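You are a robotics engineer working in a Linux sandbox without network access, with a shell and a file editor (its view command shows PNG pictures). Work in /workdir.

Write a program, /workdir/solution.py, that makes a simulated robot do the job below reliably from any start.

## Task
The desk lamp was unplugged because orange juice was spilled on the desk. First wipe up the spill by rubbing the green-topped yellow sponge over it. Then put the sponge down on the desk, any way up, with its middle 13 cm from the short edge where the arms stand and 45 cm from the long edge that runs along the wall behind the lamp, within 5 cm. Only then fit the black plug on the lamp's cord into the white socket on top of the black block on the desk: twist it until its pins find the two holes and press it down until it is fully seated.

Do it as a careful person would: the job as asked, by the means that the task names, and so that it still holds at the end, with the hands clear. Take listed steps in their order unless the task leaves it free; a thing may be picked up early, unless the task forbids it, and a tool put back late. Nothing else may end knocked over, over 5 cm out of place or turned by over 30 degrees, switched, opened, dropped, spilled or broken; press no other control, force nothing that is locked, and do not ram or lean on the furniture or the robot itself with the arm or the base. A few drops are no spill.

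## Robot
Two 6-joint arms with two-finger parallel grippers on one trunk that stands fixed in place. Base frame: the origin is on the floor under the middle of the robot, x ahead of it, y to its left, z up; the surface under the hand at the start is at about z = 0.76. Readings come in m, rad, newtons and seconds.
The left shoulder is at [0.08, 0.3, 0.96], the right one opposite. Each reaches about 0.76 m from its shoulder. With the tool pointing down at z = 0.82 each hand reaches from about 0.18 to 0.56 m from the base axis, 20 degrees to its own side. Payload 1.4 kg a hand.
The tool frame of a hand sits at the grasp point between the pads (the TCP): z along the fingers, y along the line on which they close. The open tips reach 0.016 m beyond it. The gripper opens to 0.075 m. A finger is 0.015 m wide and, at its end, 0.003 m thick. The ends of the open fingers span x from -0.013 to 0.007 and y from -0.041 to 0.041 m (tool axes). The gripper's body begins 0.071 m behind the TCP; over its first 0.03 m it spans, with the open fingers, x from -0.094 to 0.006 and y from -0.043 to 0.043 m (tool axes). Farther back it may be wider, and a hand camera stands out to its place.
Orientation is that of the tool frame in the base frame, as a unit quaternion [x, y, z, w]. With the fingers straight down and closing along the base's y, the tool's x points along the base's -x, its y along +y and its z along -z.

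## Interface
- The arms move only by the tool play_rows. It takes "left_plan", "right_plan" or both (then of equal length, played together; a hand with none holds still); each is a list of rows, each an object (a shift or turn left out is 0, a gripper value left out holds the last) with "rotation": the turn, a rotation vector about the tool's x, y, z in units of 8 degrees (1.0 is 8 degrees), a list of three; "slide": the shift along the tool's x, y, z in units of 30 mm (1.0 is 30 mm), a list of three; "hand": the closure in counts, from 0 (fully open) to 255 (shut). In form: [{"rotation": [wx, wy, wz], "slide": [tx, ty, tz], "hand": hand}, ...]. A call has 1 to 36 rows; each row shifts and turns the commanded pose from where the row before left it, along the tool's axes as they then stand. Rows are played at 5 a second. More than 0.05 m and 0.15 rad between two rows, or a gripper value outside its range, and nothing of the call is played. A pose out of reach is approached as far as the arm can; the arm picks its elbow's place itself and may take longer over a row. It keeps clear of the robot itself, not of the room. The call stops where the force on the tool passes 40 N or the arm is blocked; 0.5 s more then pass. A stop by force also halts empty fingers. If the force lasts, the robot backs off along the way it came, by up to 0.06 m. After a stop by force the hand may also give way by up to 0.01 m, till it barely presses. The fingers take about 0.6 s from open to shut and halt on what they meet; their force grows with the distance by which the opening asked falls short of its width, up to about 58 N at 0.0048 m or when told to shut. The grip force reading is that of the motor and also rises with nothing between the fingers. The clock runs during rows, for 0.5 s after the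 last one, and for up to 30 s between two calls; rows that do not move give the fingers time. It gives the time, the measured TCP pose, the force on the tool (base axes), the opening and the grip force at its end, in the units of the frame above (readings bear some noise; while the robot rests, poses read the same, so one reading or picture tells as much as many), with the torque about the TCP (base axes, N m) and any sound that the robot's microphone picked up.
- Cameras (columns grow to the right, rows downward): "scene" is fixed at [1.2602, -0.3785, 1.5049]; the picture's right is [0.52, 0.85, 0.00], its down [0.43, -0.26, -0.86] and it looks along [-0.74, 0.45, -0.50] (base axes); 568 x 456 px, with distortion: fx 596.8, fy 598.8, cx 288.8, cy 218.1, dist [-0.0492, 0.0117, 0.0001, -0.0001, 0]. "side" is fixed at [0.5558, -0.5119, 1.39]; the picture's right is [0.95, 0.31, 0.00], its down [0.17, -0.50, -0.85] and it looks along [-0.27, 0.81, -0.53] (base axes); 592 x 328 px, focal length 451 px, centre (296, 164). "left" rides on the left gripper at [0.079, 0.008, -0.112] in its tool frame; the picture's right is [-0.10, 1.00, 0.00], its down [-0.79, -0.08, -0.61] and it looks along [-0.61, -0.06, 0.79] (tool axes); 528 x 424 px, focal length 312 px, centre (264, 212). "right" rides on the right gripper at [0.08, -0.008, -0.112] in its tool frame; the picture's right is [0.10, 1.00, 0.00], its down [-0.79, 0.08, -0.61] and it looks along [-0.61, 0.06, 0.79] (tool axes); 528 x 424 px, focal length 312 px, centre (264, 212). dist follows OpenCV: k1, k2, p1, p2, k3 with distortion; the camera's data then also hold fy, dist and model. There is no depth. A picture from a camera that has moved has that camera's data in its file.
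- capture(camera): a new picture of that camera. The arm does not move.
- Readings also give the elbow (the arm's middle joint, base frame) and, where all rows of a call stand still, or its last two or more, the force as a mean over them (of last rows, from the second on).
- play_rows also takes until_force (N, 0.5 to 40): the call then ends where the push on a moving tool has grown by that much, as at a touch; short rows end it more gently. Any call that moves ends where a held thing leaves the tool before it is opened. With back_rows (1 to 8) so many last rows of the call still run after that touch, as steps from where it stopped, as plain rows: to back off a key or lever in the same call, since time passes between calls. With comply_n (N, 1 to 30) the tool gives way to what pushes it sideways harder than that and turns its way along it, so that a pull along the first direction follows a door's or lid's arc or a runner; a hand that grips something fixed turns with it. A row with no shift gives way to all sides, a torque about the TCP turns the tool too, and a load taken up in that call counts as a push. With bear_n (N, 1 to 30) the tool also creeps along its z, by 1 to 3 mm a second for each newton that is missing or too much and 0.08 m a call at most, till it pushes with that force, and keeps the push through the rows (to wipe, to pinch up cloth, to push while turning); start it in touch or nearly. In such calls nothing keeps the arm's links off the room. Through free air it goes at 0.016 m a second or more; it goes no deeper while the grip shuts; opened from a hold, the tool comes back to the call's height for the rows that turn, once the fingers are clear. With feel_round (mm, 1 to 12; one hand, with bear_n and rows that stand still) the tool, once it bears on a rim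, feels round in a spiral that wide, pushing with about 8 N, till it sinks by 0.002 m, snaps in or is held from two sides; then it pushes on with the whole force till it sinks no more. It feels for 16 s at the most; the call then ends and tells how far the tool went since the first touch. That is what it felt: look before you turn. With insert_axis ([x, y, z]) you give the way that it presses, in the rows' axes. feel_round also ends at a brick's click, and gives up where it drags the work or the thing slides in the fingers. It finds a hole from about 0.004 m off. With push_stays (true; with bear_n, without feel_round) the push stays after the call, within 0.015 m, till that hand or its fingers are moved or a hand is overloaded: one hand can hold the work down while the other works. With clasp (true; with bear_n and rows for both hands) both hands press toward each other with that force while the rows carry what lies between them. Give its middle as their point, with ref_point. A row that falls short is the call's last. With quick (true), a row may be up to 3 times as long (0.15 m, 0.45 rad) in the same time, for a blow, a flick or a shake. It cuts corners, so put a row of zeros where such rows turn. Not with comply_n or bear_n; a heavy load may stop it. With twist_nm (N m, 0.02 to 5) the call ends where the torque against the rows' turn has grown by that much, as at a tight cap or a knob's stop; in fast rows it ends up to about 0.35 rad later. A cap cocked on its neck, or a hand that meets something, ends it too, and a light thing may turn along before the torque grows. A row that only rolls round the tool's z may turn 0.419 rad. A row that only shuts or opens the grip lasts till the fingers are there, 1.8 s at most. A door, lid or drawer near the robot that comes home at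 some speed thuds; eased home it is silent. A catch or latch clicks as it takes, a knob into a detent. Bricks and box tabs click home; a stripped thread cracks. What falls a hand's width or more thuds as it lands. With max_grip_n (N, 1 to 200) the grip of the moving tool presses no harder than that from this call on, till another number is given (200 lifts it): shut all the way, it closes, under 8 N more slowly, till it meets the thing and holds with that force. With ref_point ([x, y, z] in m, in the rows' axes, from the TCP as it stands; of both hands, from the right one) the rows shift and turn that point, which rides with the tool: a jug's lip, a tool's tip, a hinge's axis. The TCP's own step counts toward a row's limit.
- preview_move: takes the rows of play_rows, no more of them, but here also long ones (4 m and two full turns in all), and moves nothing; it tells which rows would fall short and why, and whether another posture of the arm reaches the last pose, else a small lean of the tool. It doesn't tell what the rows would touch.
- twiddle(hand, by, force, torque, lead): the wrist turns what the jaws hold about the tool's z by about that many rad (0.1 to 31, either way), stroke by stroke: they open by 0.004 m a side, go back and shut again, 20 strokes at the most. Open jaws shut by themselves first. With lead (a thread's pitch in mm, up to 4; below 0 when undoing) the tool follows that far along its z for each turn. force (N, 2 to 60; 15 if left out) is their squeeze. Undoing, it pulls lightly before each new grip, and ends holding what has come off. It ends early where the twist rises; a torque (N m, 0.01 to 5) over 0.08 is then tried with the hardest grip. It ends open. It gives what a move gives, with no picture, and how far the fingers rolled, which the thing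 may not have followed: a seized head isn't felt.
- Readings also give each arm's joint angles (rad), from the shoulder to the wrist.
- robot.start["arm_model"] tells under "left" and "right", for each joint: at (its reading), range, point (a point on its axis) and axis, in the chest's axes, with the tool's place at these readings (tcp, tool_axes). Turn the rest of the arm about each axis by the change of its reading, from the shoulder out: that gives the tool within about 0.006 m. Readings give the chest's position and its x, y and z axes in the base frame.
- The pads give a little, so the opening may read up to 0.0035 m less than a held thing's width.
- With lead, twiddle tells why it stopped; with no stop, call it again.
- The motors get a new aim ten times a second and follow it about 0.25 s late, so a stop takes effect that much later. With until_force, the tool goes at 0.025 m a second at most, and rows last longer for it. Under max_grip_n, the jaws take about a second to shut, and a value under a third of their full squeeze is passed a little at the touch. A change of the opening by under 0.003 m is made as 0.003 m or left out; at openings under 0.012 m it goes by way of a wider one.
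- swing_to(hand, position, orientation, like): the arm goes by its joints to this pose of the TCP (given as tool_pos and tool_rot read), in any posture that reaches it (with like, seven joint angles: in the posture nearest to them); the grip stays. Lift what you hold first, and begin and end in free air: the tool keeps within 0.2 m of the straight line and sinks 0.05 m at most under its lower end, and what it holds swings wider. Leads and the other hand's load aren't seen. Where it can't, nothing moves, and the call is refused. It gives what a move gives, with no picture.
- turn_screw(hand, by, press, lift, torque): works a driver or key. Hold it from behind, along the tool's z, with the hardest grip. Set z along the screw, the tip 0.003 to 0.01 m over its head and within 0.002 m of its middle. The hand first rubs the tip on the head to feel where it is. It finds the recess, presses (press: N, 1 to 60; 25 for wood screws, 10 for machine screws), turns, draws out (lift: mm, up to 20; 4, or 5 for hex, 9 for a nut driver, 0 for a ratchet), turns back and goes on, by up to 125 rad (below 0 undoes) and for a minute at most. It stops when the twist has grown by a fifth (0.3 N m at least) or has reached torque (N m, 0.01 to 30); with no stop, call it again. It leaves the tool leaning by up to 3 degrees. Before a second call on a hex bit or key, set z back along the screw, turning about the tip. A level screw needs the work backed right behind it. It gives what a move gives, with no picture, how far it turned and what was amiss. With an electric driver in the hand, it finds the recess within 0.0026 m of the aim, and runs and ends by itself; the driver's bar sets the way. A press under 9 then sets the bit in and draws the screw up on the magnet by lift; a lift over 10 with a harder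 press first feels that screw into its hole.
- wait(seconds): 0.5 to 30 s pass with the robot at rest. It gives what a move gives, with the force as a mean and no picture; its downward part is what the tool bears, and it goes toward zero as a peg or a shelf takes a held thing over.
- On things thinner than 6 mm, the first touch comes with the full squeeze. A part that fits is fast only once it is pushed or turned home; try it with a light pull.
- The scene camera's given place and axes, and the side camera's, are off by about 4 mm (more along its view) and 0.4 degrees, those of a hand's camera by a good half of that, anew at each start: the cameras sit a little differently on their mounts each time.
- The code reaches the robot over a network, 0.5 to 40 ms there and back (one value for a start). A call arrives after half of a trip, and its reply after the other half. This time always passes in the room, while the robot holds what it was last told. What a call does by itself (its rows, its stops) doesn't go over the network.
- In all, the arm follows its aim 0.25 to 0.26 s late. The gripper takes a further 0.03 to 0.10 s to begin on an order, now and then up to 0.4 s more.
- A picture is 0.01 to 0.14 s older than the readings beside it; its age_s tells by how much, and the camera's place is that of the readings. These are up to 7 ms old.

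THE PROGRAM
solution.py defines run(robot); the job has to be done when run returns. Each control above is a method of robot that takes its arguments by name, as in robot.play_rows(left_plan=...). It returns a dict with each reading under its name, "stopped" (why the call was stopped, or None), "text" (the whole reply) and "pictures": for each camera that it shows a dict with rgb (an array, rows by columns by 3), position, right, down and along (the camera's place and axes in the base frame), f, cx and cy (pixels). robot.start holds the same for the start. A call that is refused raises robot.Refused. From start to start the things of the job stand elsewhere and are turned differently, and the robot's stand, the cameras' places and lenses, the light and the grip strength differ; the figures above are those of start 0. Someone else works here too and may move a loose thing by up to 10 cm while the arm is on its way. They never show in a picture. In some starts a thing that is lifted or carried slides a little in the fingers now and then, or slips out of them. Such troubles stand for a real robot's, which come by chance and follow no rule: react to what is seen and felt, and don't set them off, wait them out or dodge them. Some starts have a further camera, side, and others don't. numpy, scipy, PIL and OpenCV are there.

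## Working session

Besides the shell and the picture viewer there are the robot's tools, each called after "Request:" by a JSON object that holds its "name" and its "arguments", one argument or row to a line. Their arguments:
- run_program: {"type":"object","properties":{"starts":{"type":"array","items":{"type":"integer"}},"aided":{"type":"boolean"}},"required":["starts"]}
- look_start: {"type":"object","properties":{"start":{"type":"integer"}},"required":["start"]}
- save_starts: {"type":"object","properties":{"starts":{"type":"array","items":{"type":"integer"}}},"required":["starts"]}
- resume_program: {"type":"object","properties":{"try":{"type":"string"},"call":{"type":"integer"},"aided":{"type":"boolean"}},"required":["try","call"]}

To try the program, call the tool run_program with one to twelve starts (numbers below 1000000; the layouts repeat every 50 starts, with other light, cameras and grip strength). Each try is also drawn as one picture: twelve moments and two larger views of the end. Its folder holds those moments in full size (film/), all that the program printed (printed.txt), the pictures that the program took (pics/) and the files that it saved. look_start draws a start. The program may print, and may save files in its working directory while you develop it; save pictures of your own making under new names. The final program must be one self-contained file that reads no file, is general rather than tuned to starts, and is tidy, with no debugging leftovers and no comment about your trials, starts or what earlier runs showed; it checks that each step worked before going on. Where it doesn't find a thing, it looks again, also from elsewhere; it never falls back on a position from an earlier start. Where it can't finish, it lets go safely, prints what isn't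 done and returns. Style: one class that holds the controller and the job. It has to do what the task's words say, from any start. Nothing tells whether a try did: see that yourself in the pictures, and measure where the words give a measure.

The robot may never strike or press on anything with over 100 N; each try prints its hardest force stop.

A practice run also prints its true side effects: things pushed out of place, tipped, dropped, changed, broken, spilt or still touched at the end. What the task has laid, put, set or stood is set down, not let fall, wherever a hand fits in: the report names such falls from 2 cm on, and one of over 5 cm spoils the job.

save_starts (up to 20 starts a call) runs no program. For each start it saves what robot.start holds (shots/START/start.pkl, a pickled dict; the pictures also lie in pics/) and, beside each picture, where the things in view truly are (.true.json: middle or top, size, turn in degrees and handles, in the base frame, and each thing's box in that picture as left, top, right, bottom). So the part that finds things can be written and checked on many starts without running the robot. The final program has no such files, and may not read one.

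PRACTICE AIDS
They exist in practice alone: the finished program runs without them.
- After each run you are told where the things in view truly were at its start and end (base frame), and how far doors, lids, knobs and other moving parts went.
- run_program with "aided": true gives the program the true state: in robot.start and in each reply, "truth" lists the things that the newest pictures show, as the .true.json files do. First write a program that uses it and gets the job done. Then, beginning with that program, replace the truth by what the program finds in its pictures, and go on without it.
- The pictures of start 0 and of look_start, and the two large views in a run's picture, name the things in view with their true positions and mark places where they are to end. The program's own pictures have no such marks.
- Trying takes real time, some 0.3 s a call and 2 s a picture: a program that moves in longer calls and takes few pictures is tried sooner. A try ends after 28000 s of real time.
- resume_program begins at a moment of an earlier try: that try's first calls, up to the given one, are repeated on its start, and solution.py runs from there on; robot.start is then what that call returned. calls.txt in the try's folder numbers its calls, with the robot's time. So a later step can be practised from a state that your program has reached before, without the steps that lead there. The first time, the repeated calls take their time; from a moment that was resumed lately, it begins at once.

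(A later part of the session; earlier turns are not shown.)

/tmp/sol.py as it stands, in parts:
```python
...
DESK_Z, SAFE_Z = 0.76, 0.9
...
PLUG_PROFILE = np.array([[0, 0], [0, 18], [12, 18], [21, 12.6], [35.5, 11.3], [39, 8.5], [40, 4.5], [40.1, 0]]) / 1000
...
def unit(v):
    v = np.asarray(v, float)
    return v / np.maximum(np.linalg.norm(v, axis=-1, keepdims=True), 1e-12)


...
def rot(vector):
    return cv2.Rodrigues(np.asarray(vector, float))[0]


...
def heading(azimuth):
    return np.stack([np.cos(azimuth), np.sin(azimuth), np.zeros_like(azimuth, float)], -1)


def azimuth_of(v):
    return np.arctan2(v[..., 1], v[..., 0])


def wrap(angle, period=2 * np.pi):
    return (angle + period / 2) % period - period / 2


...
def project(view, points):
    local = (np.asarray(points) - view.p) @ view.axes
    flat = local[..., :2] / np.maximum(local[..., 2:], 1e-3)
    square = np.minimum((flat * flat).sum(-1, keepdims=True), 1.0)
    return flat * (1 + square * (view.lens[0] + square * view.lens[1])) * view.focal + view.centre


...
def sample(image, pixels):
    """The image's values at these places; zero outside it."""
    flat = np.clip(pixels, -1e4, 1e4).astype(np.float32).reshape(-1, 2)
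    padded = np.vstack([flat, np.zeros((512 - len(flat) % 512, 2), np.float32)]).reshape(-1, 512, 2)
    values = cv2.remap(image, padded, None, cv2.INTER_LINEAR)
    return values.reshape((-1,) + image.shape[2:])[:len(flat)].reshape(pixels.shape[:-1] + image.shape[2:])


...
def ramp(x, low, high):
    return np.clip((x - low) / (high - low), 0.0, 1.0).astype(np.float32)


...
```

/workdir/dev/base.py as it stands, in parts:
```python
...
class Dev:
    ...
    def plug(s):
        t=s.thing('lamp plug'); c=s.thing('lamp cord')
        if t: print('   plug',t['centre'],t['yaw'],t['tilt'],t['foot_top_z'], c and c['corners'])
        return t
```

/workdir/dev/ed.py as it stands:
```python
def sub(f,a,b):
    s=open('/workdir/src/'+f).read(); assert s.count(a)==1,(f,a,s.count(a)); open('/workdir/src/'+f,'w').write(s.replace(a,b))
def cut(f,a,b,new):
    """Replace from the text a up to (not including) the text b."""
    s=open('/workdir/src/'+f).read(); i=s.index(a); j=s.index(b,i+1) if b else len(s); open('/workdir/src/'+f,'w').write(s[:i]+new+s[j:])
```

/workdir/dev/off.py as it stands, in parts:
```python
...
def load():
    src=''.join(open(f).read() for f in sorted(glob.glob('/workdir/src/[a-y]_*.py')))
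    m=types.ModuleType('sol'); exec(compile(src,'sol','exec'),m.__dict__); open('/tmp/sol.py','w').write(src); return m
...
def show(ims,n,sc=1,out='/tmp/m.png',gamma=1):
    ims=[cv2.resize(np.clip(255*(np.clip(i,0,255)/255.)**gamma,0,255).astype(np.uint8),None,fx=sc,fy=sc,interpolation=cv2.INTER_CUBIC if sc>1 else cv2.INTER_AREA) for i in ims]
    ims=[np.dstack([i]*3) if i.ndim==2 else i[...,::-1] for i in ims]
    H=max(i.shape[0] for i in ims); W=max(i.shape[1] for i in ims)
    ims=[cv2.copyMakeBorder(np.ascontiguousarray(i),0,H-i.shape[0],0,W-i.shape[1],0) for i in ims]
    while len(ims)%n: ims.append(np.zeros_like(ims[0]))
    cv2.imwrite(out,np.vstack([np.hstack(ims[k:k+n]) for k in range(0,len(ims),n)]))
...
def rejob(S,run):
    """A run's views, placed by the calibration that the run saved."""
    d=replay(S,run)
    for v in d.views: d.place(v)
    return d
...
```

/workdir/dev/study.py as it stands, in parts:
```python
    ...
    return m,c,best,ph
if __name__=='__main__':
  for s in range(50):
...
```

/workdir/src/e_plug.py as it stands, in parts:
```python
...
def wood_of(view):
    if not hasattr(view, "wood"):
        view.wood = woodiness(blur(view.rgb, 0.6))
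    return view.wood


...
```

View /tmp/m.png

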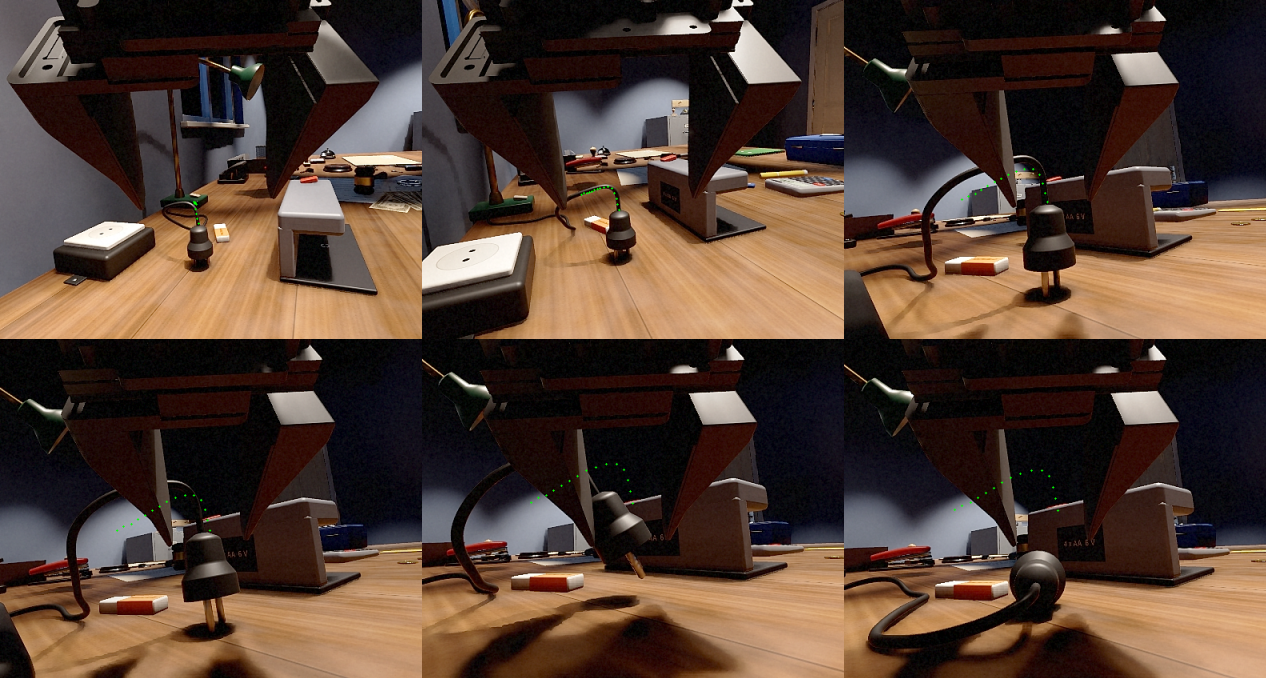

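```bash
cd /workdir && cat src/e_plug.py
```

```text
# ------------------------------------------------------------------------ plug
# A plug's pose is the middle of its face and its axes: x through the pins, z toward the cord.

def behind_plug(points, eye, both_ways=False):
    """Whether the plug's body lies on the line of sight to points; all in the plug's frame."""
    depths = np.arange(-0.048, 0.049 if both_ways else 0.0, 0.002)
    probes = points[..., None, :] + depths[:, None] * unit(points - eye)[..., None, :]
    radius = np.interp(probes[..., 2], *PLUG_PROFILE[1:].T, left=0.0, right=0.0)
    return (np.hypot(probes[..., 0], probes[..., 1]) < radius).any(-1)


def plug_contour(view, face, axes):
    """Points on the outline of the plug's body as a view shows it, and their outward normals."""
    eye = (view.p - face) @ axes
    edges = np.diff(PLUG_PROFILE, axis=0)
    facets = unit(edges[:, ::-1] * [-1, 1])
    around = heading(np.arange(48) * np.pi / 24 + azimuth_of(eye))
    rims = PLUG_PROFILE[1:-1, :1, None] * UP + PLUG_PROFILE[1:-1, 1:, None] * around
    slopes = facets[:, :1, None] * UP + facets[:, 1:, None] * around
    below, above = (slopes[:-1] * (rims - eye)).sum(-1), (slopes[1:] * (rims - eye)).sum(-1)
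    on = below * above < 0
    on[3:, 1::2] = False
    points, normals = [rims[on]], [unit(slopes[:-1] * abs(above)[..., None] + slopes[1:] * abs(below)[..., None])[on]]
    s = np.arange(0.0015, 0.039, 0.0024)
    radius, facet = np.interp(s, *PLUG_PROFILE[1:].T), facets[np.searchsorted(PLUG_PROFILE[:, 0], s) - 1]
    cosine = (radius + facet[:, 0] / facet[:, 1] * (s - eye[2])) / max(np.hypot(*eye[:2]), 1e-6)
    for sign in (-1, 1):
        outward = heading(azimuth_of(eye) + sign * np.arccos(np.clip(cosine, -1, 1)))
        points.append((s[:, None] * UP + radius[:, None] * outward)[abs(cosine) < 1])
        normals.append((facet[:, :1] * UP + facet[:, 1:] * outward)[abs(cosine) < 1])
    points, normals = np.vstack(points), np.vstack(normals)
    keep = ~behind_plug(points + 0.0008 * normals, eye, True)
    return face + points[keep] @ axes.T, normals[keep] @ axes.T


def glow(view):
    """A picture in which the plug is darker than the wood, its shadow and the socket's plate."""
    if not hasattr(view, "glow"):
        red, blue = view.rgb[..., 0], view.rgb[..., 2]
        view.glow = np.sqrt(blur(np.maximum(1.7 * red - 0.9 * blue, 0), 0.6) + 6)
    return view.glow


def rest_height(axes):
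    """How high the face of a plug that rests on the desk in this attitude is above it."""
    up = axes[2]
    body = PLUG_PROFILE[:, 1] * np.hypot(up[0], up[1]) - PLUG_PROFILE[:, 0] * up[2]
    return max(body.max(), (PIN_LENGTH - PIN_RADIUS) * up[2] + PIN_RADIUS + PIN_OFFSET * abs(up[0]) * (up[2] < 0.95))


def plug_candidates(views, points, allowed, count):
    """Where on a level grid a dark thing of the plug's size may be, best first."""
    cell = np.linalg.norm(points[0, 1] - points[0, 0])
    best = np.full(allowed.shape, -1.0)
    for height in (0.018, 0.034):
        dark, weight = gather(views, points + height * UP, lambda rgb: (1 - woodiness(rgb)) * ramp(rgb[..., 1], 150, 110))
        wood, _ = gather(views, points + height * UP, woodiness)
        best = np.maximum(best, mean_within(dark, weight, 0, 0.012 / cell, 0.3)
                          + 0.5 * mean_within(wood, weight, 0.03 / cell, 0.04 / cell, 0.5) - 0.5)
    return [(points[at] + 0.026 * UP, value) for at, value in peaks(np.where(allowed, best, -1.0), count, 10)]


def search_plug(views, guess, span, floor):
    """The likeliest poses in which the plug rests at this height near a guess."""
    shifts = level_grid(np.zeros(3), span, 0.003).reshape(-1, 3)
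    attitudes = [(0.0, 0.0)] + [(tilt, azimuth) for tilt in np.radians([12, 30, 48, 62, 76, 90, 104])
                                for azimuth in np.arange(0, 2 * np.pi, np.pi / (4 if tilt < 0.3 else 10))]
    found = []
    for tilt, azimuth in attitudes:
        axes = rot(UP * azimuth) @ rot([tilt, 0.0, 0.0])
        face = np.r_[(guess - PLUG_MIDDLE * axes[:, 2])[:2], floor + rest_height(axes)]
        score = np.zeros(len(shifts))
        for view in views:
            points, normals = (part[::2] for part in plug_contour(view, face, axes))
            moved = (project(view, face + shifts) - project(view, face))[:, None]
            inner, outer = project(view, points - 0.0025 * normals) + moved, project(view, points + 0.0025 * normals) + moved
            rise = np.clip(sample(glow(view), outer) - sample(glow(view), inner), -3.0, 4.0)
            rise = np.maximum(rise, -0.6 * rise * lit_before_dark(view, inner, outer))
            score += ((rise - 3.0 * sample(wood_of(view), inner)) * sample(view.clear, outer)).mean(1)
        found.append(Record(score=score.max(), face=face + shifts[score.argmax()], axes=axes, swell=0.0))
    return sorted(found, key=lambda plug: -plug.score)[:5]


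def wood_of(view):
    if not hasattr(view, "wood"):
        view.wood = woodiness(blur(view.rgb, 0.6))
    return view.wood


def lit_before_dark(view, inner, outer):
    """Whether a part of the plug catches the light and has something darker behind it."""
    return ramp(sample(glow(view), inner) - sample(glow(view), outer), 0.3, 1.0) * (1 - sample(wood_of(view), inner))


def pin_contour(view, face, axes):
    """Points on the outlines of the pins as a view shows them, and their outward normals."""
    eye = (view.p - face) @ axes
    ends = np.array([[sign * PIN_OFFSET, 0.0, PIN_RADIUS - PIN_LENGTH] for sign in (-1, 1)])[:, None]
    across = unit(np.cross(UP, ends - eye))
    angles = np.radians(np.r_[[-90] * 6, -60:61:20, [90] * 6])[:, None]
    rises = np.r_[np.linspace(0.014, 0, 6), np.zeros(7), np.linspace(0, 0.014, 6)][:, None]
    normals = (np.sin(angles) * across + np.cos(angles) * unit(np.cross(across, ends - eye))).reshape(-1, 3)
    points = (ends + rises * UP).reshape(-1, 3) + PIN_RADIUS * normals
    keep = ~behind_plug(points + 0.0012 * UP, eye, True)
    return face + points[keep] @ axes.T, normals[keep] @ axes.T


def edge_offsets(view, points, normals, reach, shiny=False):
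    """How far outward the picture's edge lies from each point of an outline, and how clear it is."""
    step = 0.0002
    offsets = np.arange(-round(reach / step) - 4, round(reach / step) + 5) * step
    pixels = project(view, points[:, None] + offsets[:, None] * normals[:, None])
    width = np.linalg.norm(points[0] - view.p) / view.focal[0]
    level = np.sqrt(sample(view.rgb, pixels) @ PIN_CONTRASTS + 30) if shiny else sample(glow(view), pixels)
    rise = gaussian_filter1d(level, (0.8 if shiny else 0.6) * width / step, axis=1, order=1) * width / step
    if shiny:
        rise = np.linalg.norm(rise, axis=-1)
    else:
        rise = np.maximum(rise, -0.7 * rise * lit_before_dark(view, pixels[:, 0], pixels[:, -1])[:, None])
    at = (np.minimum(rise, 1.5 + 0.2 * (rise - 1.5)) * np.exp(-0.5 * (offsets / reach) ** 2))[:, 4:-4].argmax(1) + 4
    each = np.arange(len(points))
    for _ in range(3):
        at = np.clip(at + np.sign(rise[each, at + 1] - rise[each, at - 1]).astype(int), 1, len(offsets) - 2)
    clear = ramp(rise[each, at], 0.15, 0.6) * (sample(view.clear, pixels).min(1) > 0.5) * (abs(offsets[at]) <= reach)
    return offsets[at], clear


def fit_plug(views, start, spread, reaches=(0.004, 0.003, 0.002, 0.0015, 0.0012), play=0.0, expected=None, pins=False):
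    """Draw the plug's outline onto the pictures' edges.

    The spread tells how far its middle, its attitude and the swell of its outline may be from what
    is expected; the play, how far each view may be off on its own.
    """
    expected = expected or start
    spread = np.r_[spread, [max(play, 1e-6)] * 3 * len(views)]
    middle, axes, swell, shifts = middle_of(start), start.axes, start.swell, np.zeros((len(views), 3))
    for reach in reaches:
        rows, offsets, weights = [], [], []
        for (k, view), shiny in product(enumerate(views), (False, True)[:1 + (pins and reach < 0.0025)]):
            face = middle - PLUG_MIDDLE * axes[:, 2] + shifts[k]
            points, normals = (pin_contour if shiny else plug_contour)(view, face, axes)
            if len(points):
                offset, clear = edge_offsets(view, points + (not shiny) * swell * normals, normals, reach, shiny)
                row = np.zeros((len(points), len(spread)))
                row[:, :3] = row[:, 7 + 3 * k:10 + 3 * k] = normals
                row[:, 3:6], row[:, 6] = np.cross(points - middle, normals), not shiny
                rows.append(row), offsets.append(offset), weights.append(clear)
        rows, offsets, weights = np.vstack(rows), np.concatenate(offsets), np.concatenate(weights)
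        off = np.r_[middle - middle_of(expected), rotvec(axes @ expected.axes.T), swell - expected.swell, shifts.ravel()]
        change = np.zeros(len(spread))
        for _ in range(4):
            trust = weights / (1 + ((offsets - rows @ change) / (0.35 * reach)) ** 2) ** 2 / 0.0006 ** 2
            change = np.linalg.solve(rows.T * trust @ rows + np.diag(spread ** -2.0), rows.T * trust @ offsets - off / spread ** 2)
        middle, axes, swell = middle + change[:3], rot(change[3:6]) @ axes, swell + change[6]
        shifts = shifts + change[7:].reshape(-1, 3)
    face, misses = middle - PLUG_MIDDLE * axes[:, 2], offsets - rows @ change
    return Record(face=face, axes=axes, swell=swell, faces=face + shifts, match=(weights * (abs(misses) < 0.0007)).mean(),
                  score=(weights * np.exp(-0.5 * (misses / 0.0003) ** 2)).sum() - 0.5 * (((off + change) / spread) ** 2).sum())


def middle_of(plug):
    return plug.face + PLUG_MIDDLE * plug.axes[:, 2]


def tips_of(plug):
    return plug.face - PIN_LENGTH * plug.axes[:, 2]


def moved_plug(plug, shift, turn=(0.0, 0.0, 0.0)):
    """The plug, shifted and turned about its middle."""
    middle, spin = middle_of(plug), rot(turn)
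    moved = {name: middle + shift + (getattr(plug, name) - middle) @ spin.T for name in ("face", "cord") if hasattr(plug, name)}
    return Record(**{**vars(plug), **moved, "axes": spin @ plug.axes})


def fit_held_plug(views, hold, rolls):
    """The plug's pose in the tool's frame, where it may have slid and turned between the pads."""
    views = [Record(**{**vars(view), "p": (view.p - view.tool[0]) @ view.tool[1], "axes": view.tool[1].T @ view.axes})
             for view in views]
    spread = [0.003, 0.002, 0.003, 0.15, 0.15, 0.15, 0.0002]
    starts = [moved_plug(hold, [x, 0.0, z], [0.0, tilt, 0.0])
              for x, z, tilt in product((0.0, -0.007, 0.007), (0.0, -0.007, 0.007), (0.0, -0.3, 0.3))]
    body = max((fit_plug(views, start, spread, expected=hold) for start in starts), key=lambda fit: fit.score)
    fits = []
    for roll in rolls:
        start, expected = (moved_plug(plug, 0.0, roll * plug.axes[:, 2]) for plug in (body, hold))
        fits.append(fit_plug(views, start, spread, (0.002, 0.0015, 0.001, 0.001), expected=expected, pins=True))
    return max(zip(fits, rolls), key=lambda pair: pair[0].score - min(15.0 * abs(pair[1]), 7.0))[0]


def mask_plug(view, face, axes):
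    """Mark the part of a picture that the plug covers."""
    covered = np.zeros(view.clear.shape, np.uint8)
    pins = pin_contour(view, face, axes)[0]
    sides = (pins - face) @ axes[:, 0] > 0
    for outline in (plug_contour(view, face, axes)[0], pins[sides], pins[~sides]):
        if len(outline):
            cv2.fillConvexPoly(covered, cv2.convexHull(np.rint(project(view, outline)).astype(np.int32)), 1)
    return Record(**{**vars(view), "clear": view.clear * (1 - cv2.dilate(covered, np.ones((7, 7), np.uint8)))})


def pin_evidence(view, face, axes, rolls):
    """For each roll of the plug about its axis: the sum of the edge strength along its pins, and how much of them shows."""
    eye = (view.p - face) @ axes
    middles = (PIN_OFFSET * heading(np.stack([rolls, rolls + np.pi], 1))[:, :, None]
               - np.linspace(0.002, PIN_LENGTH - 0.002, 11)[:, None] * UP)
    across = unit(np.cross(UP, middles - eye))
    pixels = project(view, face + (middles[..., None, :] + PIN_RADIUS * np.array([-1.6, -0.45, 0.45, 1.6])[:, None]
                                   * across[..., None, :]) @ axes.T)
    level = np.sqrt(sample(view.rgb, pixels) + 6)
    sides = np.linalg.norm(level[..., [0, 3], :] - level[..., [1, 2], :], axis=-1)
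    shown = ~behind_plug(middles + 0.0015 * UP, eye, True) & (sample(view.clear, pixels).min(-1) > 0.5)
    return (np.minimum(sides.min(-1) + 0.3 * sides.max(-1), 4.0) * shown).sum((1, 2)), shown.sum((1, 2))


def roll_plug(views, plug, favour):
    """Turn a fitted plug about its axis to where the pictures show its pins; favour rates the pins' directions."""
    rolls = np.radians(np.arange(0, 180, 2))
    total, shown = np.sum([pin_evidence(view, face, plug.axes, rolls) for view, face in zip(views, plug.faces)], 0)
    score = gaussian_filter1d(total / (shown + 10), 1.5, mode="wrap") + favour(heading(rolls) @ plug.axes.T)
    best = rolls[score.argmax()]
    plug.axes, plug.rolls = plug.axes @ rot(UP * best), np.roll(score, -score.argmax())
    plug.sure = score.max() - score[abs(wrap(rolls - best, np.pi)) > 0.45].max()
    return plug


def trace_cord(views, plug, onward):
    """Follow the first stretch of the cord from the plug's back, as points; in the end it runs onward and down."""
    step, turns = 0.007, np.arange(8) * np.pi / 4
    bends = np.vstack([[0.0, 0.0]] + [size * heading(turns + 2 * size)[:, :2] for size in (0.17, 0.4, 0.7)])
    paths = (plug.face + (PLUG_PROFILE[-1, 0] + 0.003) * plug.axes[:, 2])[None, None]
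    ways, scores = plug.axes[None, :, 2], np.zeros(1)
    for count in range(18):
        first = unit(np.cross(ways, [0.36, 0.48, 0.8]))
        ways = unit(ways[:, None] + bends[:, :1] * first[:, None] + bends[:, 1:] * np.cross(ways, first)[:, None])
        ends = paths[:, None, -1] + step * ways
        scores = (scores[:, None] - (2.0 + 0.3 * count) * (bends ** 2).sum(1) - 20.0 * (ends[..., 2] < DESK_Z)
                  + 0.8 * (count > 2) * np.minimum(ways @ onward, 0.5) - 1.5 * (count > 5) * np.maximum(ways[..., 2], 0))
        for view, face in zip(views, plug.faces):
            across = 0.0055 * unit(np.cross(ways, ends - view.p))
            pixels = project(view, ends + face - plug.face + np.array([-1, 0, 1])[:, None, None, None] * across)
            left, middle, right = sample(glow(view), pixels)
            scores += (np.clip(np.minimum(left, right) - middle, -0.5, 3.0) - 2.0 * sample(wood_of(view), pixels[1])
                       ) * sample(view.clear, pixels).min(0)
        order = np.argsort(-scores.ravel())
        order = order[np.sort(np.unique(np.rint(ends.reshape(-1, 3)[order] / 0.002), axis=0, return_index=True)[1])[:400]]
        paths = np.concatenate([paths[order // len(bends)], ends.reshape(-1, 1, 3)[order]], 1)
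        ways, scores = ways.reshape(-1, 3)[order], scores.ravel()[order]
    return paths[0, :15]


def measure_gap(view, socket, azimuth):
    """The plug that a view shows upright on the socket, with the gap under its face; None if there is none."""
    axes = rot(UP * azimuth)
    seen = track_socket(mask_plug(mask_plug(view, socket, axes), socket + PIN_LENGTH * UP, axes), socket, azimuth)
    starts = [Record(face=(seen.middle if seen else socket) + gap * UP, axes=axes, swell=-0.0003) for gap in np.arange(0, 0.021, 0.004)]
    plug = max((fit_plug([view], start, [0.0005, 0.0005, 0.01, 0.03, 0.03, 0.01, 0.0002]) for start in starts), key=lambda fit: fit.score)
    plug.gap = plug.face[2] - starts[0].face[2]
    return plug if plug.match > 0.3 else None


def plug_grasps(neck_leans, ring_leans, step):
    """Tool poses in the plug's frame that take it by the neck or by the wide ring, from all round."""
    turn, lean, neck = np.array([(turn, lean, neck) for neck, leans in ((1, neck_leans), (0, ring_leans))
                                 for lean in leans for turn in range(0, 360, step)], float).T
    turn, lean, neck = np.radians(turn), np.radians(lean), neck > 0
    axes = leaning(turn, lean)
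    height = np.where(neck, 0.0215 + 0.01 * np.cos(lean) + 0.008 * np.sin(lean), 0.008)
    return Record(p=height[:, None] * UP - axes @ PINCH_POINT, axes=axes, lean=lean, neck=neck, deep=neck & (lean < 1.28),
                  width=np.where(neck, 0.024, 0.036), opening=np.where(neck, 0.042, 0.052))


def as_grasps(hold, grasp):
    """A measured hold as a list of one grasp."""
    return pick(Record(**{**vars(grasp), "p": -hold.face @ hold.axes, "axes": hold.axes.T}), np.newaxis)


def all_round(grasp):
    """A list of one grasp, turned about the plug's axis in even steps."""
    turns = np.array([rot(UP * turn) for turn in np.radians(range(0, 360, 5))])
    grasps = pick(grasp, np.zeros(len(turns), int))
    grasps.p, grasps.axes = turns @ grasp.p[0], turns @ grasp.axes[0]
    return grasps


def pick(record, index):
    return Record(**{name: np.asarray(values)[index] for name, values in vars(record).items()})


def tool_at(face, axes, grasp):
    """Where the tool is when it holds a plug that has this pose."""
    return face + grasp.p @ axes.T, axes @ grasp.axes


def cord_pinch(p, axes, cord):
    """How far the closing fingers, or the palm, would push the cord aside."""
    x, y, z = np.moveaxis((cord - p[..., None, :]) @ axes, -1, 0)
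    between = np.minimum(0.006 - x, 0.695 * (x + 0.004) - 0.719 * (z - 0.016)) + 0.004
    return np.maximum(np.minimum(between, np.maximum(abs(y) - 0.009, -0.065 - z)), 0).max(-1)


def stood_up(plug):
    axis = plug.axes[:, 2]
    return moved_plug(plug, 0.0, unit(np.cross(axis, UP)) * np.arccos(min(axis[2], 1.0)))


def put_plug(plug, spot, turn):
    """The plug, turned about the vertical, as it touches the desk at a spot."""
    shift = np.r_[(spot - middle_of(plug))[:2], DESK_Z + rest_height(plug.axes) - plug.face[2]]
    return moved_plug(plug, shift, turn * UP)
```

```bash
cd /workdir && cat > /tmp/t73.py <<'E'
import sys; sys.path.insert(0,'/workdir/dev')
from off import *
np.set_printoptions(precision=1,suppress=True,linewidth=200)
S=load(); data={}
for f in sorted(glob.glob('/workdir/runs/0[34]*/log.pkl'))[::-1]:
    run=f.split('/')[-2]; n=int(run.split('start')[1])
    if n in data: continue
    try: d=rejob(S,run)
    except Exception as e: continue
    notes=[(i,k) for i,(nm,k,r) in enumerate(d.log) if nm=='note' and 'plug' in k and 'grasp' in k]
    if not notes: continue
    i,k=notes[0]; pl=S.Record(**k['plug'])
    if pl.axes[2,2]<0.9: continue
    before=[v for v in d.views if v.call<=i][-len(pl.faces):]; after=[v for v in d.views if v.call>i][:1]
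    data[n]=dict(run=run,plug=k['plug'],grasp=k['grasp'],views=[{a:b for a,b in vars(v).items()} for v in before+after],socket=d.socket,az=d.desk_azimuth,truth=before[0].truth,side=d.side)
    print(n,run,len(before),flush=True,end='; ')
pickle.dump(data,open('/tmp/standing.pkl','wb'))
E
python3 /tmp/t73.py
```

```text
8 045_start8 5; 7 045_start7 3; 22 045_start22 5; 11 045_start11 3; 42 044_start42 5; 38 044_start38 5; 35 044_start35 3; 34 044_start34 4; 33 044_start33 5; 28 044_start28 4; 27 044_start27 5; 26 044_start26 4; 25 044_start25 5; 24 044_start24 3; 9 041_start9 5; 6 041_start6 5; 3 041_start3 5; 23 041_start23 5; 20 041_start20 5; 19 041_start19 4; 17 041_start17 4; 15 041_start15 4; 14 041_start14 5; 13 041_start13 4; 10 041_start10 3; 4 038_start4 3; 2 038_start2 5; 1 037_start1 4; 0 035_start0 4; 30 034_start30 3; 
```

```bash
cd /workdir && cat > /tmp/t74.py <<'E'
import sys; sys.path.insert(0,'/workdir/dev')
from off import *
np.set_printoptions(precision=0,suppress=True,linewidth=200,floatmode='fixed')
S=load(); data=pickle.load(open('/tmp/standing.pkl','rb')); ims=[]
def crop(v,pl,pts,pts2=None,n=200):
    c=pl.face+0.035*S.UP; x=S.project(v,c); r=0.075*v.focal[0]/np.linalg.norm(c-v.p)
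    im=255*(S.sample(v.rgb,x-np.stack(np.meshgrid(np.linspace(-r,r,n),np.linspace(-r,r,n)),-1)).clip(0,255)/255)**0.6
    for P,col in ((pts,(0,255,0)),(pts2,(0,160,255))):
        if P is None: continue
        for u in np.rint(((x-S.project(v,P))/r+1)/2*(n-1)).astype(int):
            if 0<=u.min() and u.max()<n-1: im[u[1]:u[1]+2,u[0]:u[0]+2]=col
    return im
if __name__=='__main__':
  for n in sorted(data):
    D=data[n]; pl=S.Record(**D['plug']); V=[S.Record(**v) for v in D['views']]
    lamp=D['socket']+S.rot(S.UP*D['az'])@S.LAMP_FROM_SOCKET; run=S.azimuth_of(lamp-pl.face)
    rel=(pl.cord-pl.face)@S.rot(S.UP*run)*1000
    g=S.Record(**D['grasp']); ga=S.azimuth_of((pl.axes@g.axes)[:,2])
    print(n,'run %.0f grasp-run %.0f'%(np.degrees(run),np.degrees(S.wrap(ga-run))),'len %.0f'%(1000*np.linalg.norm((lamp-pl.face)[:2])),'az',np.degrees(S.azimuth_of(rel[[6,9,12]])),'r',np.hypot(*rel[[6,9,12],:2].T),'h',rel[[6,9,12],2])
    if n in map(int,sys.argv[1:]):
        row=[crop(v,pl,pl.cord) for v in V[:3]+V[-1:]]; cv2.putText(row[0],str(n),(5,20),0,0.6,(255,255,255),2); ims+=row
  show(ims,8)
E
python3 /tmp/t74.py 0 1 2 3 4 6 7 8 9 10 11 22
```

```text
0 run 48 grasp-run -50 len 332 az [-56. -46. -37.] r [25. 45. 64.] h [73. 72. 68.]
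1 run 36 grasp-run -53 len 289 az [-97. -78. -68.] r [24. 42. 60.] h [75. 73. 68.]
2 run 19 grasp-run -102 len 376 az [-76. -57. -42.] r [23. 38. 52.] h [68. 57. 47.]
3 run 33 grasp-run -53 len 351 az [-47. -46. -39.] r [29. 49. 68.] h [62. 63. 59.]
4 run 39 grasp-run -58 len 389 az [48. 37. 21.] r [24. 43. 56.] h [69. 62. 55.]
6 run 22 grasp-run 63 len 335 az [34. 30. 23.] r [21. 42. 61.] h [71. 69. 63.]
7 run -5 grasp-run -36 len 273 az [-60. -63. -67.] r [25. 46. 66.] h [60. 57. 54.]
8 run 36 grasp-run -31 len 306 az [-108.  -95.  -82.] r [26. 44. 57.] h [63. 56. 44.]
9 run 12 grasp-run -93 len 380 az [-59. -46. -37.] r [33. 50. 65.] h [65. 57. 47.]
10 run 38 grasp-run -40 len 431 az [7. 6. 4.] r [42. 61. 79.] h [50. 40. 31.]
11 run 39 grasp-run -77 len 314 az [ -4.  -8. -10.] r [22. 42. 62.] h [68. 62. 55.]
13 run 57 grasp-run -110 len 294 az [-77. -74. -69.] r [30. 48. 64.] h [57. 47. 36.]
14 run 19 grasp-run 30 len 349 az [ 6. -0.  3.] r [21. 41. 61.] h [74. 70. 63.]
15 run 45 grasp-run -88 len 346 az [-79. -64. -50.] r [25. 43. 59.] h [66. 61. 57.]
17 run 37 grasp-run -97 len 404 az [-33. -23. -16.] r [34. 52. 69.] h [62. 54. 44.]
19 run 43 grasp-run -57 len 347 az [-56. -49. -39.] r [26. 46. 63.] h [69. 65. 60.]
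20 run 6 grasp-run -16 len 353 az [90. 77. 64.] r [22. 41. 59.] h [72. 67. 64.]
22 run 37 grasp-run -94 len 358 az [44. 15.  1.] r [20. 36. 53.] h [73. 71. 66.]
23 run 46 grasp-run -49 len 319 az [47. 42. 34.] r [20. 41. 59.] h [73. 69. 63.]
24 run 19 grasp-run 42 len 351 az [108.  78.  56.] r [21. 32. 44.] h [69. 58. 50.]
25 run 39 grasp-run -122 len 271 az [43. 41. 32.] r [21. 41. 58.] h [72. 67. 59.]
26 run 26 grasp-run 43 len 346 az [104.  89.  73.] r [29. 42. 53.] h [65. 53. 41.]
27 run 27 grasp-run 5 len 331 az [80. 70. 59.] r [21. 39. 56.] h [70. 62. 53.]
28 run 23 grasp-run -73 len 384 az [-50. -36. -28.] r [24. 41. 60.] h [68. 60. 53.]
30 run 30 grasp-run -85 len 329 az [-105.  -93.  -75.] r [21. 40. 52.] h [66. 58. 52.]
33 run 35 grasp-run -66 len 430 az [2. 2. 2.] r [39. 57. 76.] h [53. 42. 34.]
34 run 41 grasp-run -84 len 384 az [-49. -36. -26.] r [26. 43. 60.] h [66. 57. 49.]
35 run 34 grasp-run 25 len 413 az [18. 16. 11.] r [34. 52. 71.] h [64. 56. 47.]
38 run 35 grasp-run -125 len 332 az [-117.  -96.  -73.] r [28. 39. 48.] h [60. 48. 40.]
42 run 41 grasp-run 7 len 355 az [22. 16. 14.] r [21. 41. 62.] h [72. 70. 65.]
```

View /tmp/m.png

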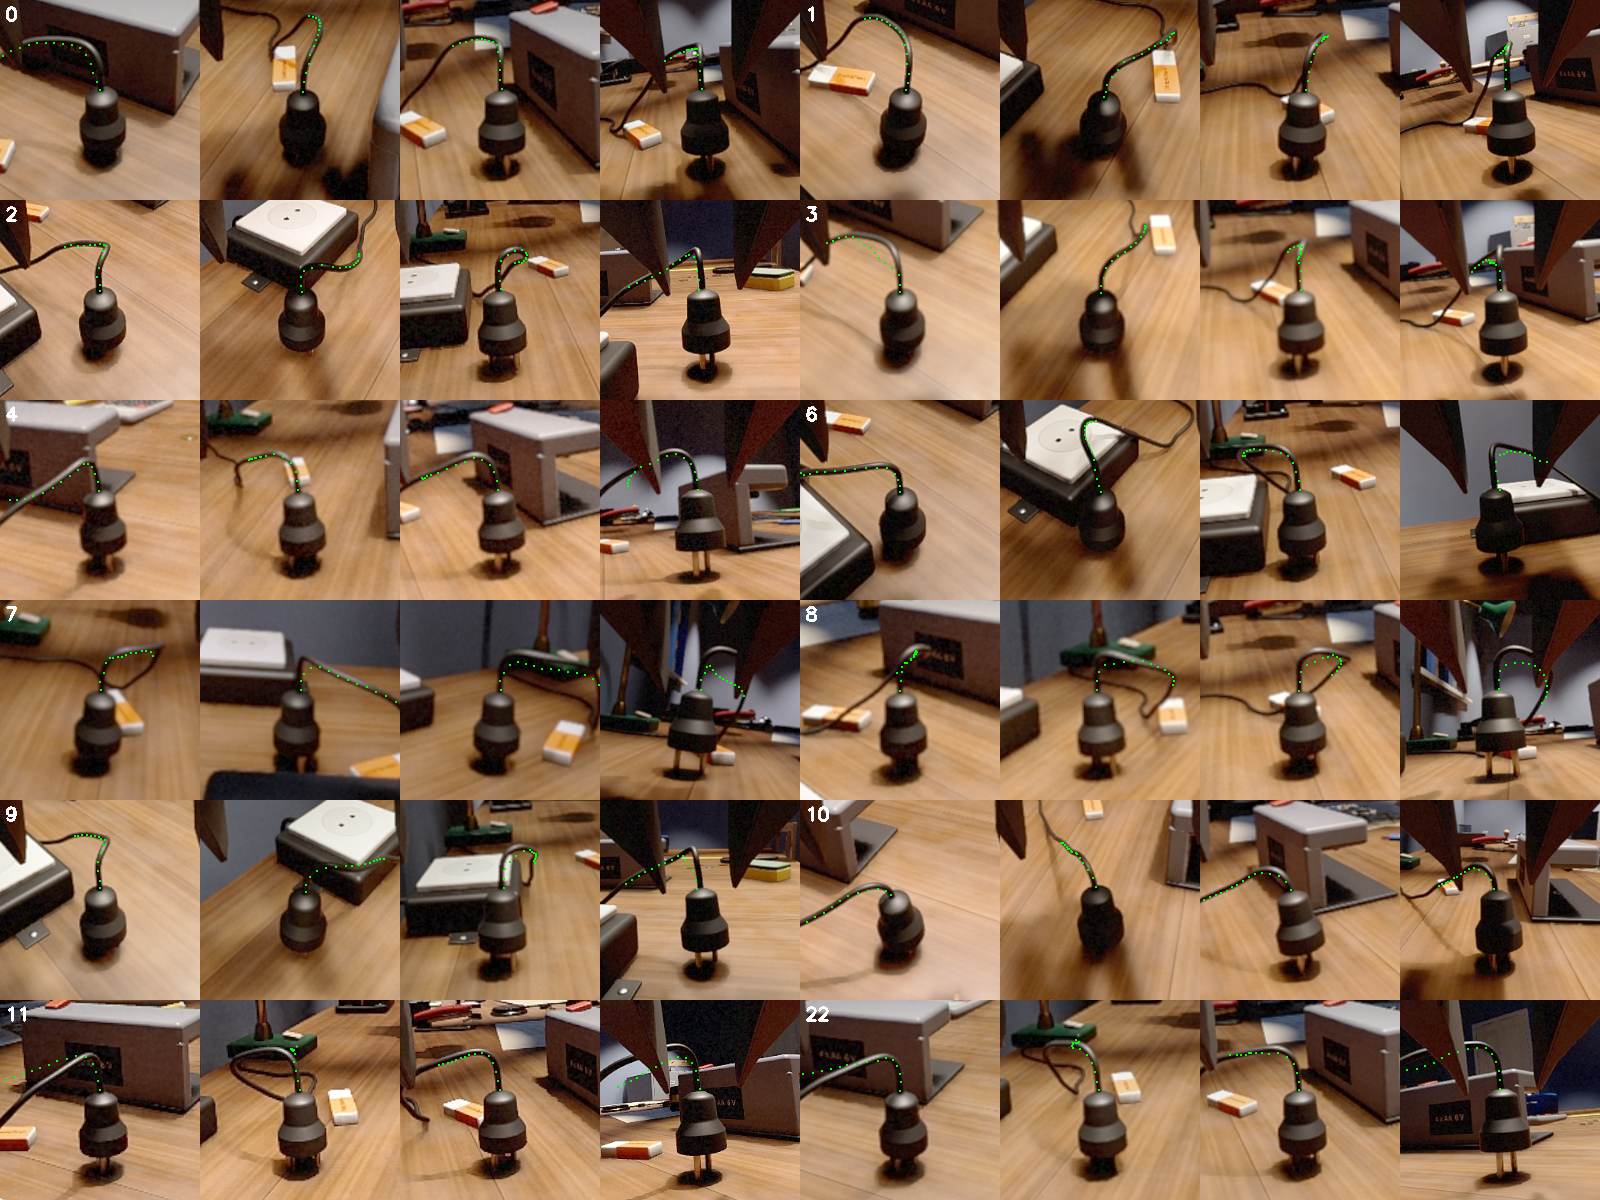

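```bash
cd /workdir && cat src/b_view.py | sed -n 1,156p
```

```text
# -------------------------------------------------------------------- pictures

def chroma(rgb):
    """The logarithms of red and of blue over green."""
    return np.log((rgb[..., ::2] + 3) / (rgb[..., 1:2] + 3))


def white_balance(picture):
    """Gains that take a camera's colour cast out, judged by the wood that it shows."""
    pixels = np.asarray(picture["rgb"], np.float32)[::3, ::3].reshape(-1, 3)
    tints = chroma(pixels[(pixels[:, 1] > 60) & (pixels.max(1) < 245)])
    if len(tints) < 200:
        return np.ones(3, np.float32)
    warm = np.argsort(tints[:, 0] - tints[:, 1])[int(0.6 * len(tints)):int(0.9 * len(tints))]
    cast = np.clip(np.median(tints[warm], 0) - WOOD_CHROMA, -0.35, 0.35)
    red, blue = cast - np.clip(cast, -0.04, 0.04)
    return np.exp([-red, 0.0, -blue]).astype(np.float32)


def make_view(picture, gains):
    rgb = np.asarray(picture["rgb"], np.float32) * gains
    axes = Rotation.from_matrix(np.c_[picture["right"], picture["down"], picture["along"]]).as_matrix()
    return Record(rgb=rgb, p=np.array(picture["position"], float), axes=axes,
                  focal=np.array([picture["f"], picture.get("fy", picture["f"])]),
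                  centre=np.array([picture["cx"], picture["cy"]]) - 0.5,
                  lens=picture.get("dist", (0.0, 0.0)), clear=np.ones(rgb.shape[:2], np.float32))


def project(view, points):
    local = (np.asarray(points) - view.p) @ view.axes
    flat = local[..., :2] / np.maximum(local[..., 2:], 1e-3)
    square = np.minimum((flat * flat).sum(-1, keepdims=True), 1.0)
    return flat * (1 + square * (view.lens[0] + square * view.lens[1])) * view.focal + view.centre


def ray(view, pixels):
    flat = (np.asarray(pixels, float) - view.centre) / view.focal
    return unit(np.concatenate([flat, np.ones_like(flat[..., :1])], -1)) @ view.axes.T


def on_plane(view, pixels, z):
    way = ray(view, pixels)
    return view.p + way * (z - view.p[2]) / np.minimum(way[..., 2:], -1e-3)


def sample(image, pixels):
    """The image's values at these places; zero outside it."""
    flat = np.clip(pixels, -1e4, 1e4).astype(np.float32).reshape(-1, 2)
    padded = np.vstack([flat, np.zeros((512 - len(flat) % 512, 2), np.float32)]).reshape(-1, 512, 2)
    values = cv2.remap(image, padded, None, cv2.INTER_LINEAR)
    return values.reshape((-1,) + image.shape[2:])[:len(flat)].reshape(pixels.shape[:-1] + image.shape[2:])


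def level_grid(middle, half, cell, azimuth=0.0):
    """A level square of points; its rows run along the azimuth."""
    steps = np.arange(-round(half / cell), round(half / cell) + 1) * cell
    return (np.asarray(middle) + steps[:, None, None] * heading(azimuth)
            + steps[None, :, None] * heading(azimuth + np.pi / 2))


def seen_at(view, points):
    """The colours that a view shows at these points, and where it shows them at all."""
    pixels = project(view, points)
    return sample(view.rgb, pixels), sample(view.clear, pixels) > 0.99


def blur(image, sigma):
    return cv2.GaussianBlur(np.asarray(image, np.float32), (0, 0), sigma)


def ramp(x, low, high):
    return np.clip((x - low) / (high - low), 0.0, 1.0).astype(np.float32)


def ring_kernel(inner, outer):
    steps = np.arange(-int(outer), int(outer) + 1)
    radius = np.hypot(steps[:, None], steps[None, :])
    kernel = ((radius >= inner) & (radius <= outer)).astype(np.float32)
    return kernel / kernel.sum()


def mean_within(total, weight, inner, outer, prior):
    """Weighted means over a ring round each cell; they tend to a prior where little was seen."""
    kernel = ring_kernel(inner, outer)
    return (cv2.filter2D(total, -1, kernel) + 0.15 * prior) / (cv2.filter2D(weight, -1, kernel) + 0.15)


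def peaks(score, count, apart):
    """The cells of the highest separate peaks, best first."""
    score, found = score.astype(np.float32), []
    for _ in range(count):
        cell = np.unravel_index(score.argmax(), score.shape)
        found.append((cell, float(score[cell])))
        cv2.circle(score, (int(cell[1]), int(cell[0])), apart, -9.0, -1)
    return found


def greenness(rgb):
    return ramp((rgb[..., 1] + 4) / (np.maximum(rgb[..., 0], rgb[..., 2]) + 6), 1.02, 1.14)


def yellowness(rgb):
    return ramp((rgb[..., 1] + 3) / (rgb[..., 0] + 6), 0.7, 0.78) * ramp((rgb[..., 1] + 3) / (rgb[..., 2] + 6), 1.7, 2.1)


def whiteness(rgb):
    return ramp(rgb.min(-1) / (rgb.max(-1) + 4), 0.62, 0.75) * ramp(rgb.mean(-1), 90, 150)


def gather(views, points, measure):
    """The sum of a measure of colour over the views, and how many of them show each point."""
    total, weight = np.zeros((2,) + points.shape[:-1], np.float32)
    for view in views:
        rgb, seen = seen_at(view, points)
        total += measure(rgb) * seen
        weight += seen
    return total, weight


def sponge_candidates(views):
    """Where a green top of the sponge's size may be, best first."""
    cell = 0.004
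    points = level_grid([0.55, 0.0, DESK_Z + SPONGE_SIZE[2]], 0.6, cell)
    green, weight = gather(views, points, greenness)
    yellow, _ = gather(views, points, yellowness)
    score = (mean_within(green, weight, 0, 0.03 / cell, 0) - mean_within(green, weight, 0.055 / cell, 0.075 / cell, 0.3)
             + np.minimum(3 * mean_within(yellow, weight, 0.025 / cell, 0.06 / cell, 0), 0.3))
    return [(points[at], value) for at, value in peaks(score, 3, 15)]


def socket_candidates(views):
    """Where a white plate with a dark border may be, best first."""
    cell = 0.004
    points = level_grid([0.55, 0.0, SOCKET_Z], 0.6, cell)
    white, weight = gather(views, points, whiteness)
    dark, _ = gather(views, points, lambda rgb: ramp(rgb.max(-1), 90, 50))
    score = (mean_within(white, weight, 0, 0.036 / cell, 0) - mean_within(white, weight, 0.06 / cell, 0.08 / cell, 0.2)
             + np.minimum(mean_within(dark, weight, 0.048 / cell, 0.06 / cell, 0), 0.3))
    return [(points[at], value) for at, value in peaks(score, 4, 15)]


def finger_corners(opening):
    corners = FINGER + [0.0, opening / 2, 0.0]
    return corners, corners * [1, -1, 1]


def mask_hand(view, tool, opening, margin):
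    """Mark the part of a hand camera's picture that the hand itself covers."""
    covered = np.zeros(view.rgb.shape[:2], np.uint8)
    rail = np.array([[x, y, z] for x in (-0.094, 0.006) for y in (-0.07, 0.07) for z in (-0.06, -0.09)])
    for corners in finger_corners(opening) + (rail,):
        outline = cv2.convexHull(np.rint(project(view, tool[0] + corners @ tool[1].T)).astype(np.int32))
        cv2.fillConvexPoly(covered, outline, 1)
    view.clear = 1.0 - cv2.dilate(covered, np.ones((2 * margin + 1,) * 2, np.uint8)).astype(np.float32)
```

```bash
cd /workdir && grep -n "def woodiness" -A8 src/d_desk.py; python3 - <<'E'
import sys; sys.path.insert(0,'dev')
from ed import *
cut('e_plug.py','def trace_cord','def measure_gap','''def cord_evidence(view, points, ways):
    """How much a view shows of a dark grey cord that passes these points in these directions."""
    across = unit(np.cross(ways, points - view.p))
    pixels = project(view, points + np.array([-0.005, -0.0014, 0.0014, 0.005])[:, None, None, None] * across)
    level = np.sqrt(sample(view.rgb, pixels) + 6)
    sides = np.minimum(np.linalg.norm(level[[0, 3]] - level[[1, 2]], axis=-1), 3.0)
    inner = level[1:3].mean(0)
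    unlike = np.maximum(sample(wood_of(view), pixels[1:3]).mean(0), ramp(inner.max(-1) + 1.5 * np.ptp(inner, axis=-1), 10.0, 14.0))
    return (0.7 * sides.min(0) + 0.3 * sides.max(0) - 0.7 - 3.0 * unlike) * sample(view.clear, pixels).min(0)


def trace_cord(views, plug, onward):
    """Follow the first stretch of the cord from the plug's back, as points; in the end it runs onward and down."""
    step, turns = 0.007, np.arange(8) * np.pi / 4
    bends = np.vstack([[0.0, 0.0]] + [size * heading(turns + 2 * size)[:, :2] for size in (0.17, 0.4, 0.7)])
    paths = (plug.face + (PLUG_PROFILE[-1, 0] + 0.003) * plug.axes[:, 2])[None, None]
    ways, scores = plug.axes[None, :, 2], np.zeros(1)
    for count in range(18):
        first = unit(np.cross(ways, [0.36, 0.48, 0.8]))
        ways = unit(ways[:, None] + bends[:, :1] * first[:, None] + bends[:, 1:] * np.cross(ways, first)[:, None])
        ends = paths[:, None, -1] + step * ways
        scores = (scores[:, None] - (2.0 + 0.3 * count) * (bends ** 2).sum(1) - 20.0 * (ends[..., 2] < DESK_Z)
                  + 0.4 * (count > 2) * np.minimum(ways @ onward, 0.0) - 1.5 * (count > 5) * np.maximum(ways[..., 2], 0)
                  + sum(cord_evidence(view, ends + face - plug.face, ways) for view, face in zip(views, plug.faces)))
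        order = np.argsort(-scores.ravel())
        order = order[np.sort(np.unique(np.rint(ends.reshape(-1, 3)[order] / 0.0015), axis=0, return_index=True)[1])[:800]]
        paths = np.concatenate([paths[order // len(bends)], ends.reshape(-1, 1, 3)[order]], 1)
        ways, scores = ways.reshape(-1, 3)[order], scores.ravel()[order]
    return paths[0, :15]


''')
E
cat > /tmp/t75.py <<'E'
exec(open('/tmp/t74.py').read().split("if __name__")[0])
import time
rows=[]
for n in sorted(data):
    D=data[n]; pl=S.Record(**D['plug']); V=[S.Record(**v) for v in D['views']]
    lamp=D['socket']+S.rot(S.UP*D['az'])@S.LAMP_FROM_SOCKET; run=S.azimuth_of(lamp-pl.face)
    t=time.time(); c=S.trace_cord(V[:-1],pl,S.heading(D['az'])); t=time.time()-t
    rel=(c-pl.face)@S.rot(S.UP*run)*1000; dev=np.linalg.norm(c-pl.cord,axis=1)[:11].max()*1000
    print(n,'dev %.0f'%dev,'az',np.degrees(S.azimuth_of(rel[[6,9,12]])),'r',np.hypot(*rel[[6,9,12],:2].T),'h',rel[[6,9,12],2],'%.1fs'%t)
    row=[crop(v,pl,c) for v in V[:3]+V[-1:]]; cv2.putText(row[0],str(n),(5,20),0,0.6,(255,255,255),2); rows.append((-dev,n,row))
show(sum([r[2] for r in sorted(rows)[:10]],[]),8)
E
python3 /tmp/t75.py
```

```text
10:def woodiness(rgb):
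11-    red, blue = np.moveaxis(chroma(rgb), -1, 0)
12-    return ramp(red - blue, 0.35, 0.5) * ramp(red, 0.1, 0.2) * ramp(blue, -0.1, -0.2) * ramp(rgb[..., 0], 35, 65)
13-
14-
15-def bulky_things(views, points):
16-    """The cells of a grid on the desk that things wider than a hand cover."""
17-    wood, weight = gather(views, points, woodiness)
18-    covered = ((wood + 0.3) / (weight + 1) < 0.3).astype(np.uint8)
0 dev 8 az [-67. -49. -40.] r [20. 39. 58.] h [76. 76. 72.] 1.9s
1 dev 5 az [-102.  -82.  -70.] r [21. 40. 57.] h [75. 74. 71.] 1.8s
2 dev 2 az [-79. -59. -44.] r [22. 38. 53.] h [67. 57. 49.] 1.9s
3 dev 17 az [-66. -53. -43.] r [19. 38. 57.] h [74. 70. 64.] 2.0s
4 dev 12 az [41. 24. 10.] r [22. 39. 54.] h [70. 62. 55.] 1.4s
6 dev 6 az [41. 32. 25.] r [18. 38. 58.] h [74. 70. 65.] 2.1s
7 dev 24 az [-103.  -87.  -77.] r [18. 37. 55.] h [73. 67. 62.] 1.5s
8 dev 19 az [-145. -114.  -94.] r [21. 33. 46.] h [71. 63. 55.] 2.0s
9 dev 7 az [-66. -52. -40.] r [27. 44. 60.] h [68. 59. 52.] 2.2s
10 dev 6 az [8. 4. 4.] r [37. 55. 75.] h [51. 41. 34.] 1.4s
11 dev 46 az [58. 53. 43.] r [19. 39. 56.] h [74. 70. 62.] 1.3s
13 dev 35 az [-136. -115.  -95.] r [21. 36. 48.] h [71. 63. 55.] 1.7s
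14 dev 1 az [ 4. -0.  1.] r [20. 40. 60.] h [74. 70. 64.] 2.1s
15 dev 13 az [-91. -74. -58.] r [19. 36. 52.] h [73. 68. 61.] 1.1s
17 dev 8 az [-35. -27. -29.] r [31. 48. 67.] h [67. 55. 49.] 1.1s
19 dev 10 az [-69. -54. -42.] r [22. 41. 57.] h [73. 73. 64.] 1.1s
20 dev 4 az [83. 74. 60.] r [22. 41. 57.] h [71. 65. 60.] 1.3s
22 dev 9 az [51. 25.  7.] r [18. 35. 48.] h [75. 73. 65.] 1.3s
23 dev 2 az [43. 40. 34.] r [19. 40. 59.] h [73. 70. 64.] 1.4s
24 dev 4 az [97. 74. 54.] r [21. 35. 46.] h [68. 58. 48.] 0.9s
25 dev 3 az [49. 37. 31.] r [20. 39. 58.] h [74. 68. 60.] 1.3s
26 dev 3 az [105.  91.  74.] r [28. 41. 51.] h [67. 54. 43.] 1.1s
27 dev 5 az [93. 74. 60.] r [20. 37. 52.] h [73. 64. 56.] 1.4s
28 dev 94 az [103. 100.  99.] r [29. 46. 65.] h [66. 77. 86.] 1.2s
30 dev 4 az [-111.  -93.  -73.] r [21. 38. 50.] h [69. 59. 53.] 1.0s
33 dev 3 az [-0.  2.  1.] r [38. 56. 75.] h [53. 43. 35.] 1.5s
34 dev 5 az [-56. -38. -30.] r [23. 40. 57.] h [69. 60. 50.] 1.2s
35 dev 4 az [19. 15. 11.] r [31. 49. 68.] h [66. 56. 48.] 1.1s
38 dev 10 az [-129. -107.  -85.] r [21. 34. 44.] h [64. 53. 42.] 1.5s
42 dev 3 az [18. 16. 13.] r [19. 40. 60.] h [73. 71. 66.] 1.4s
```

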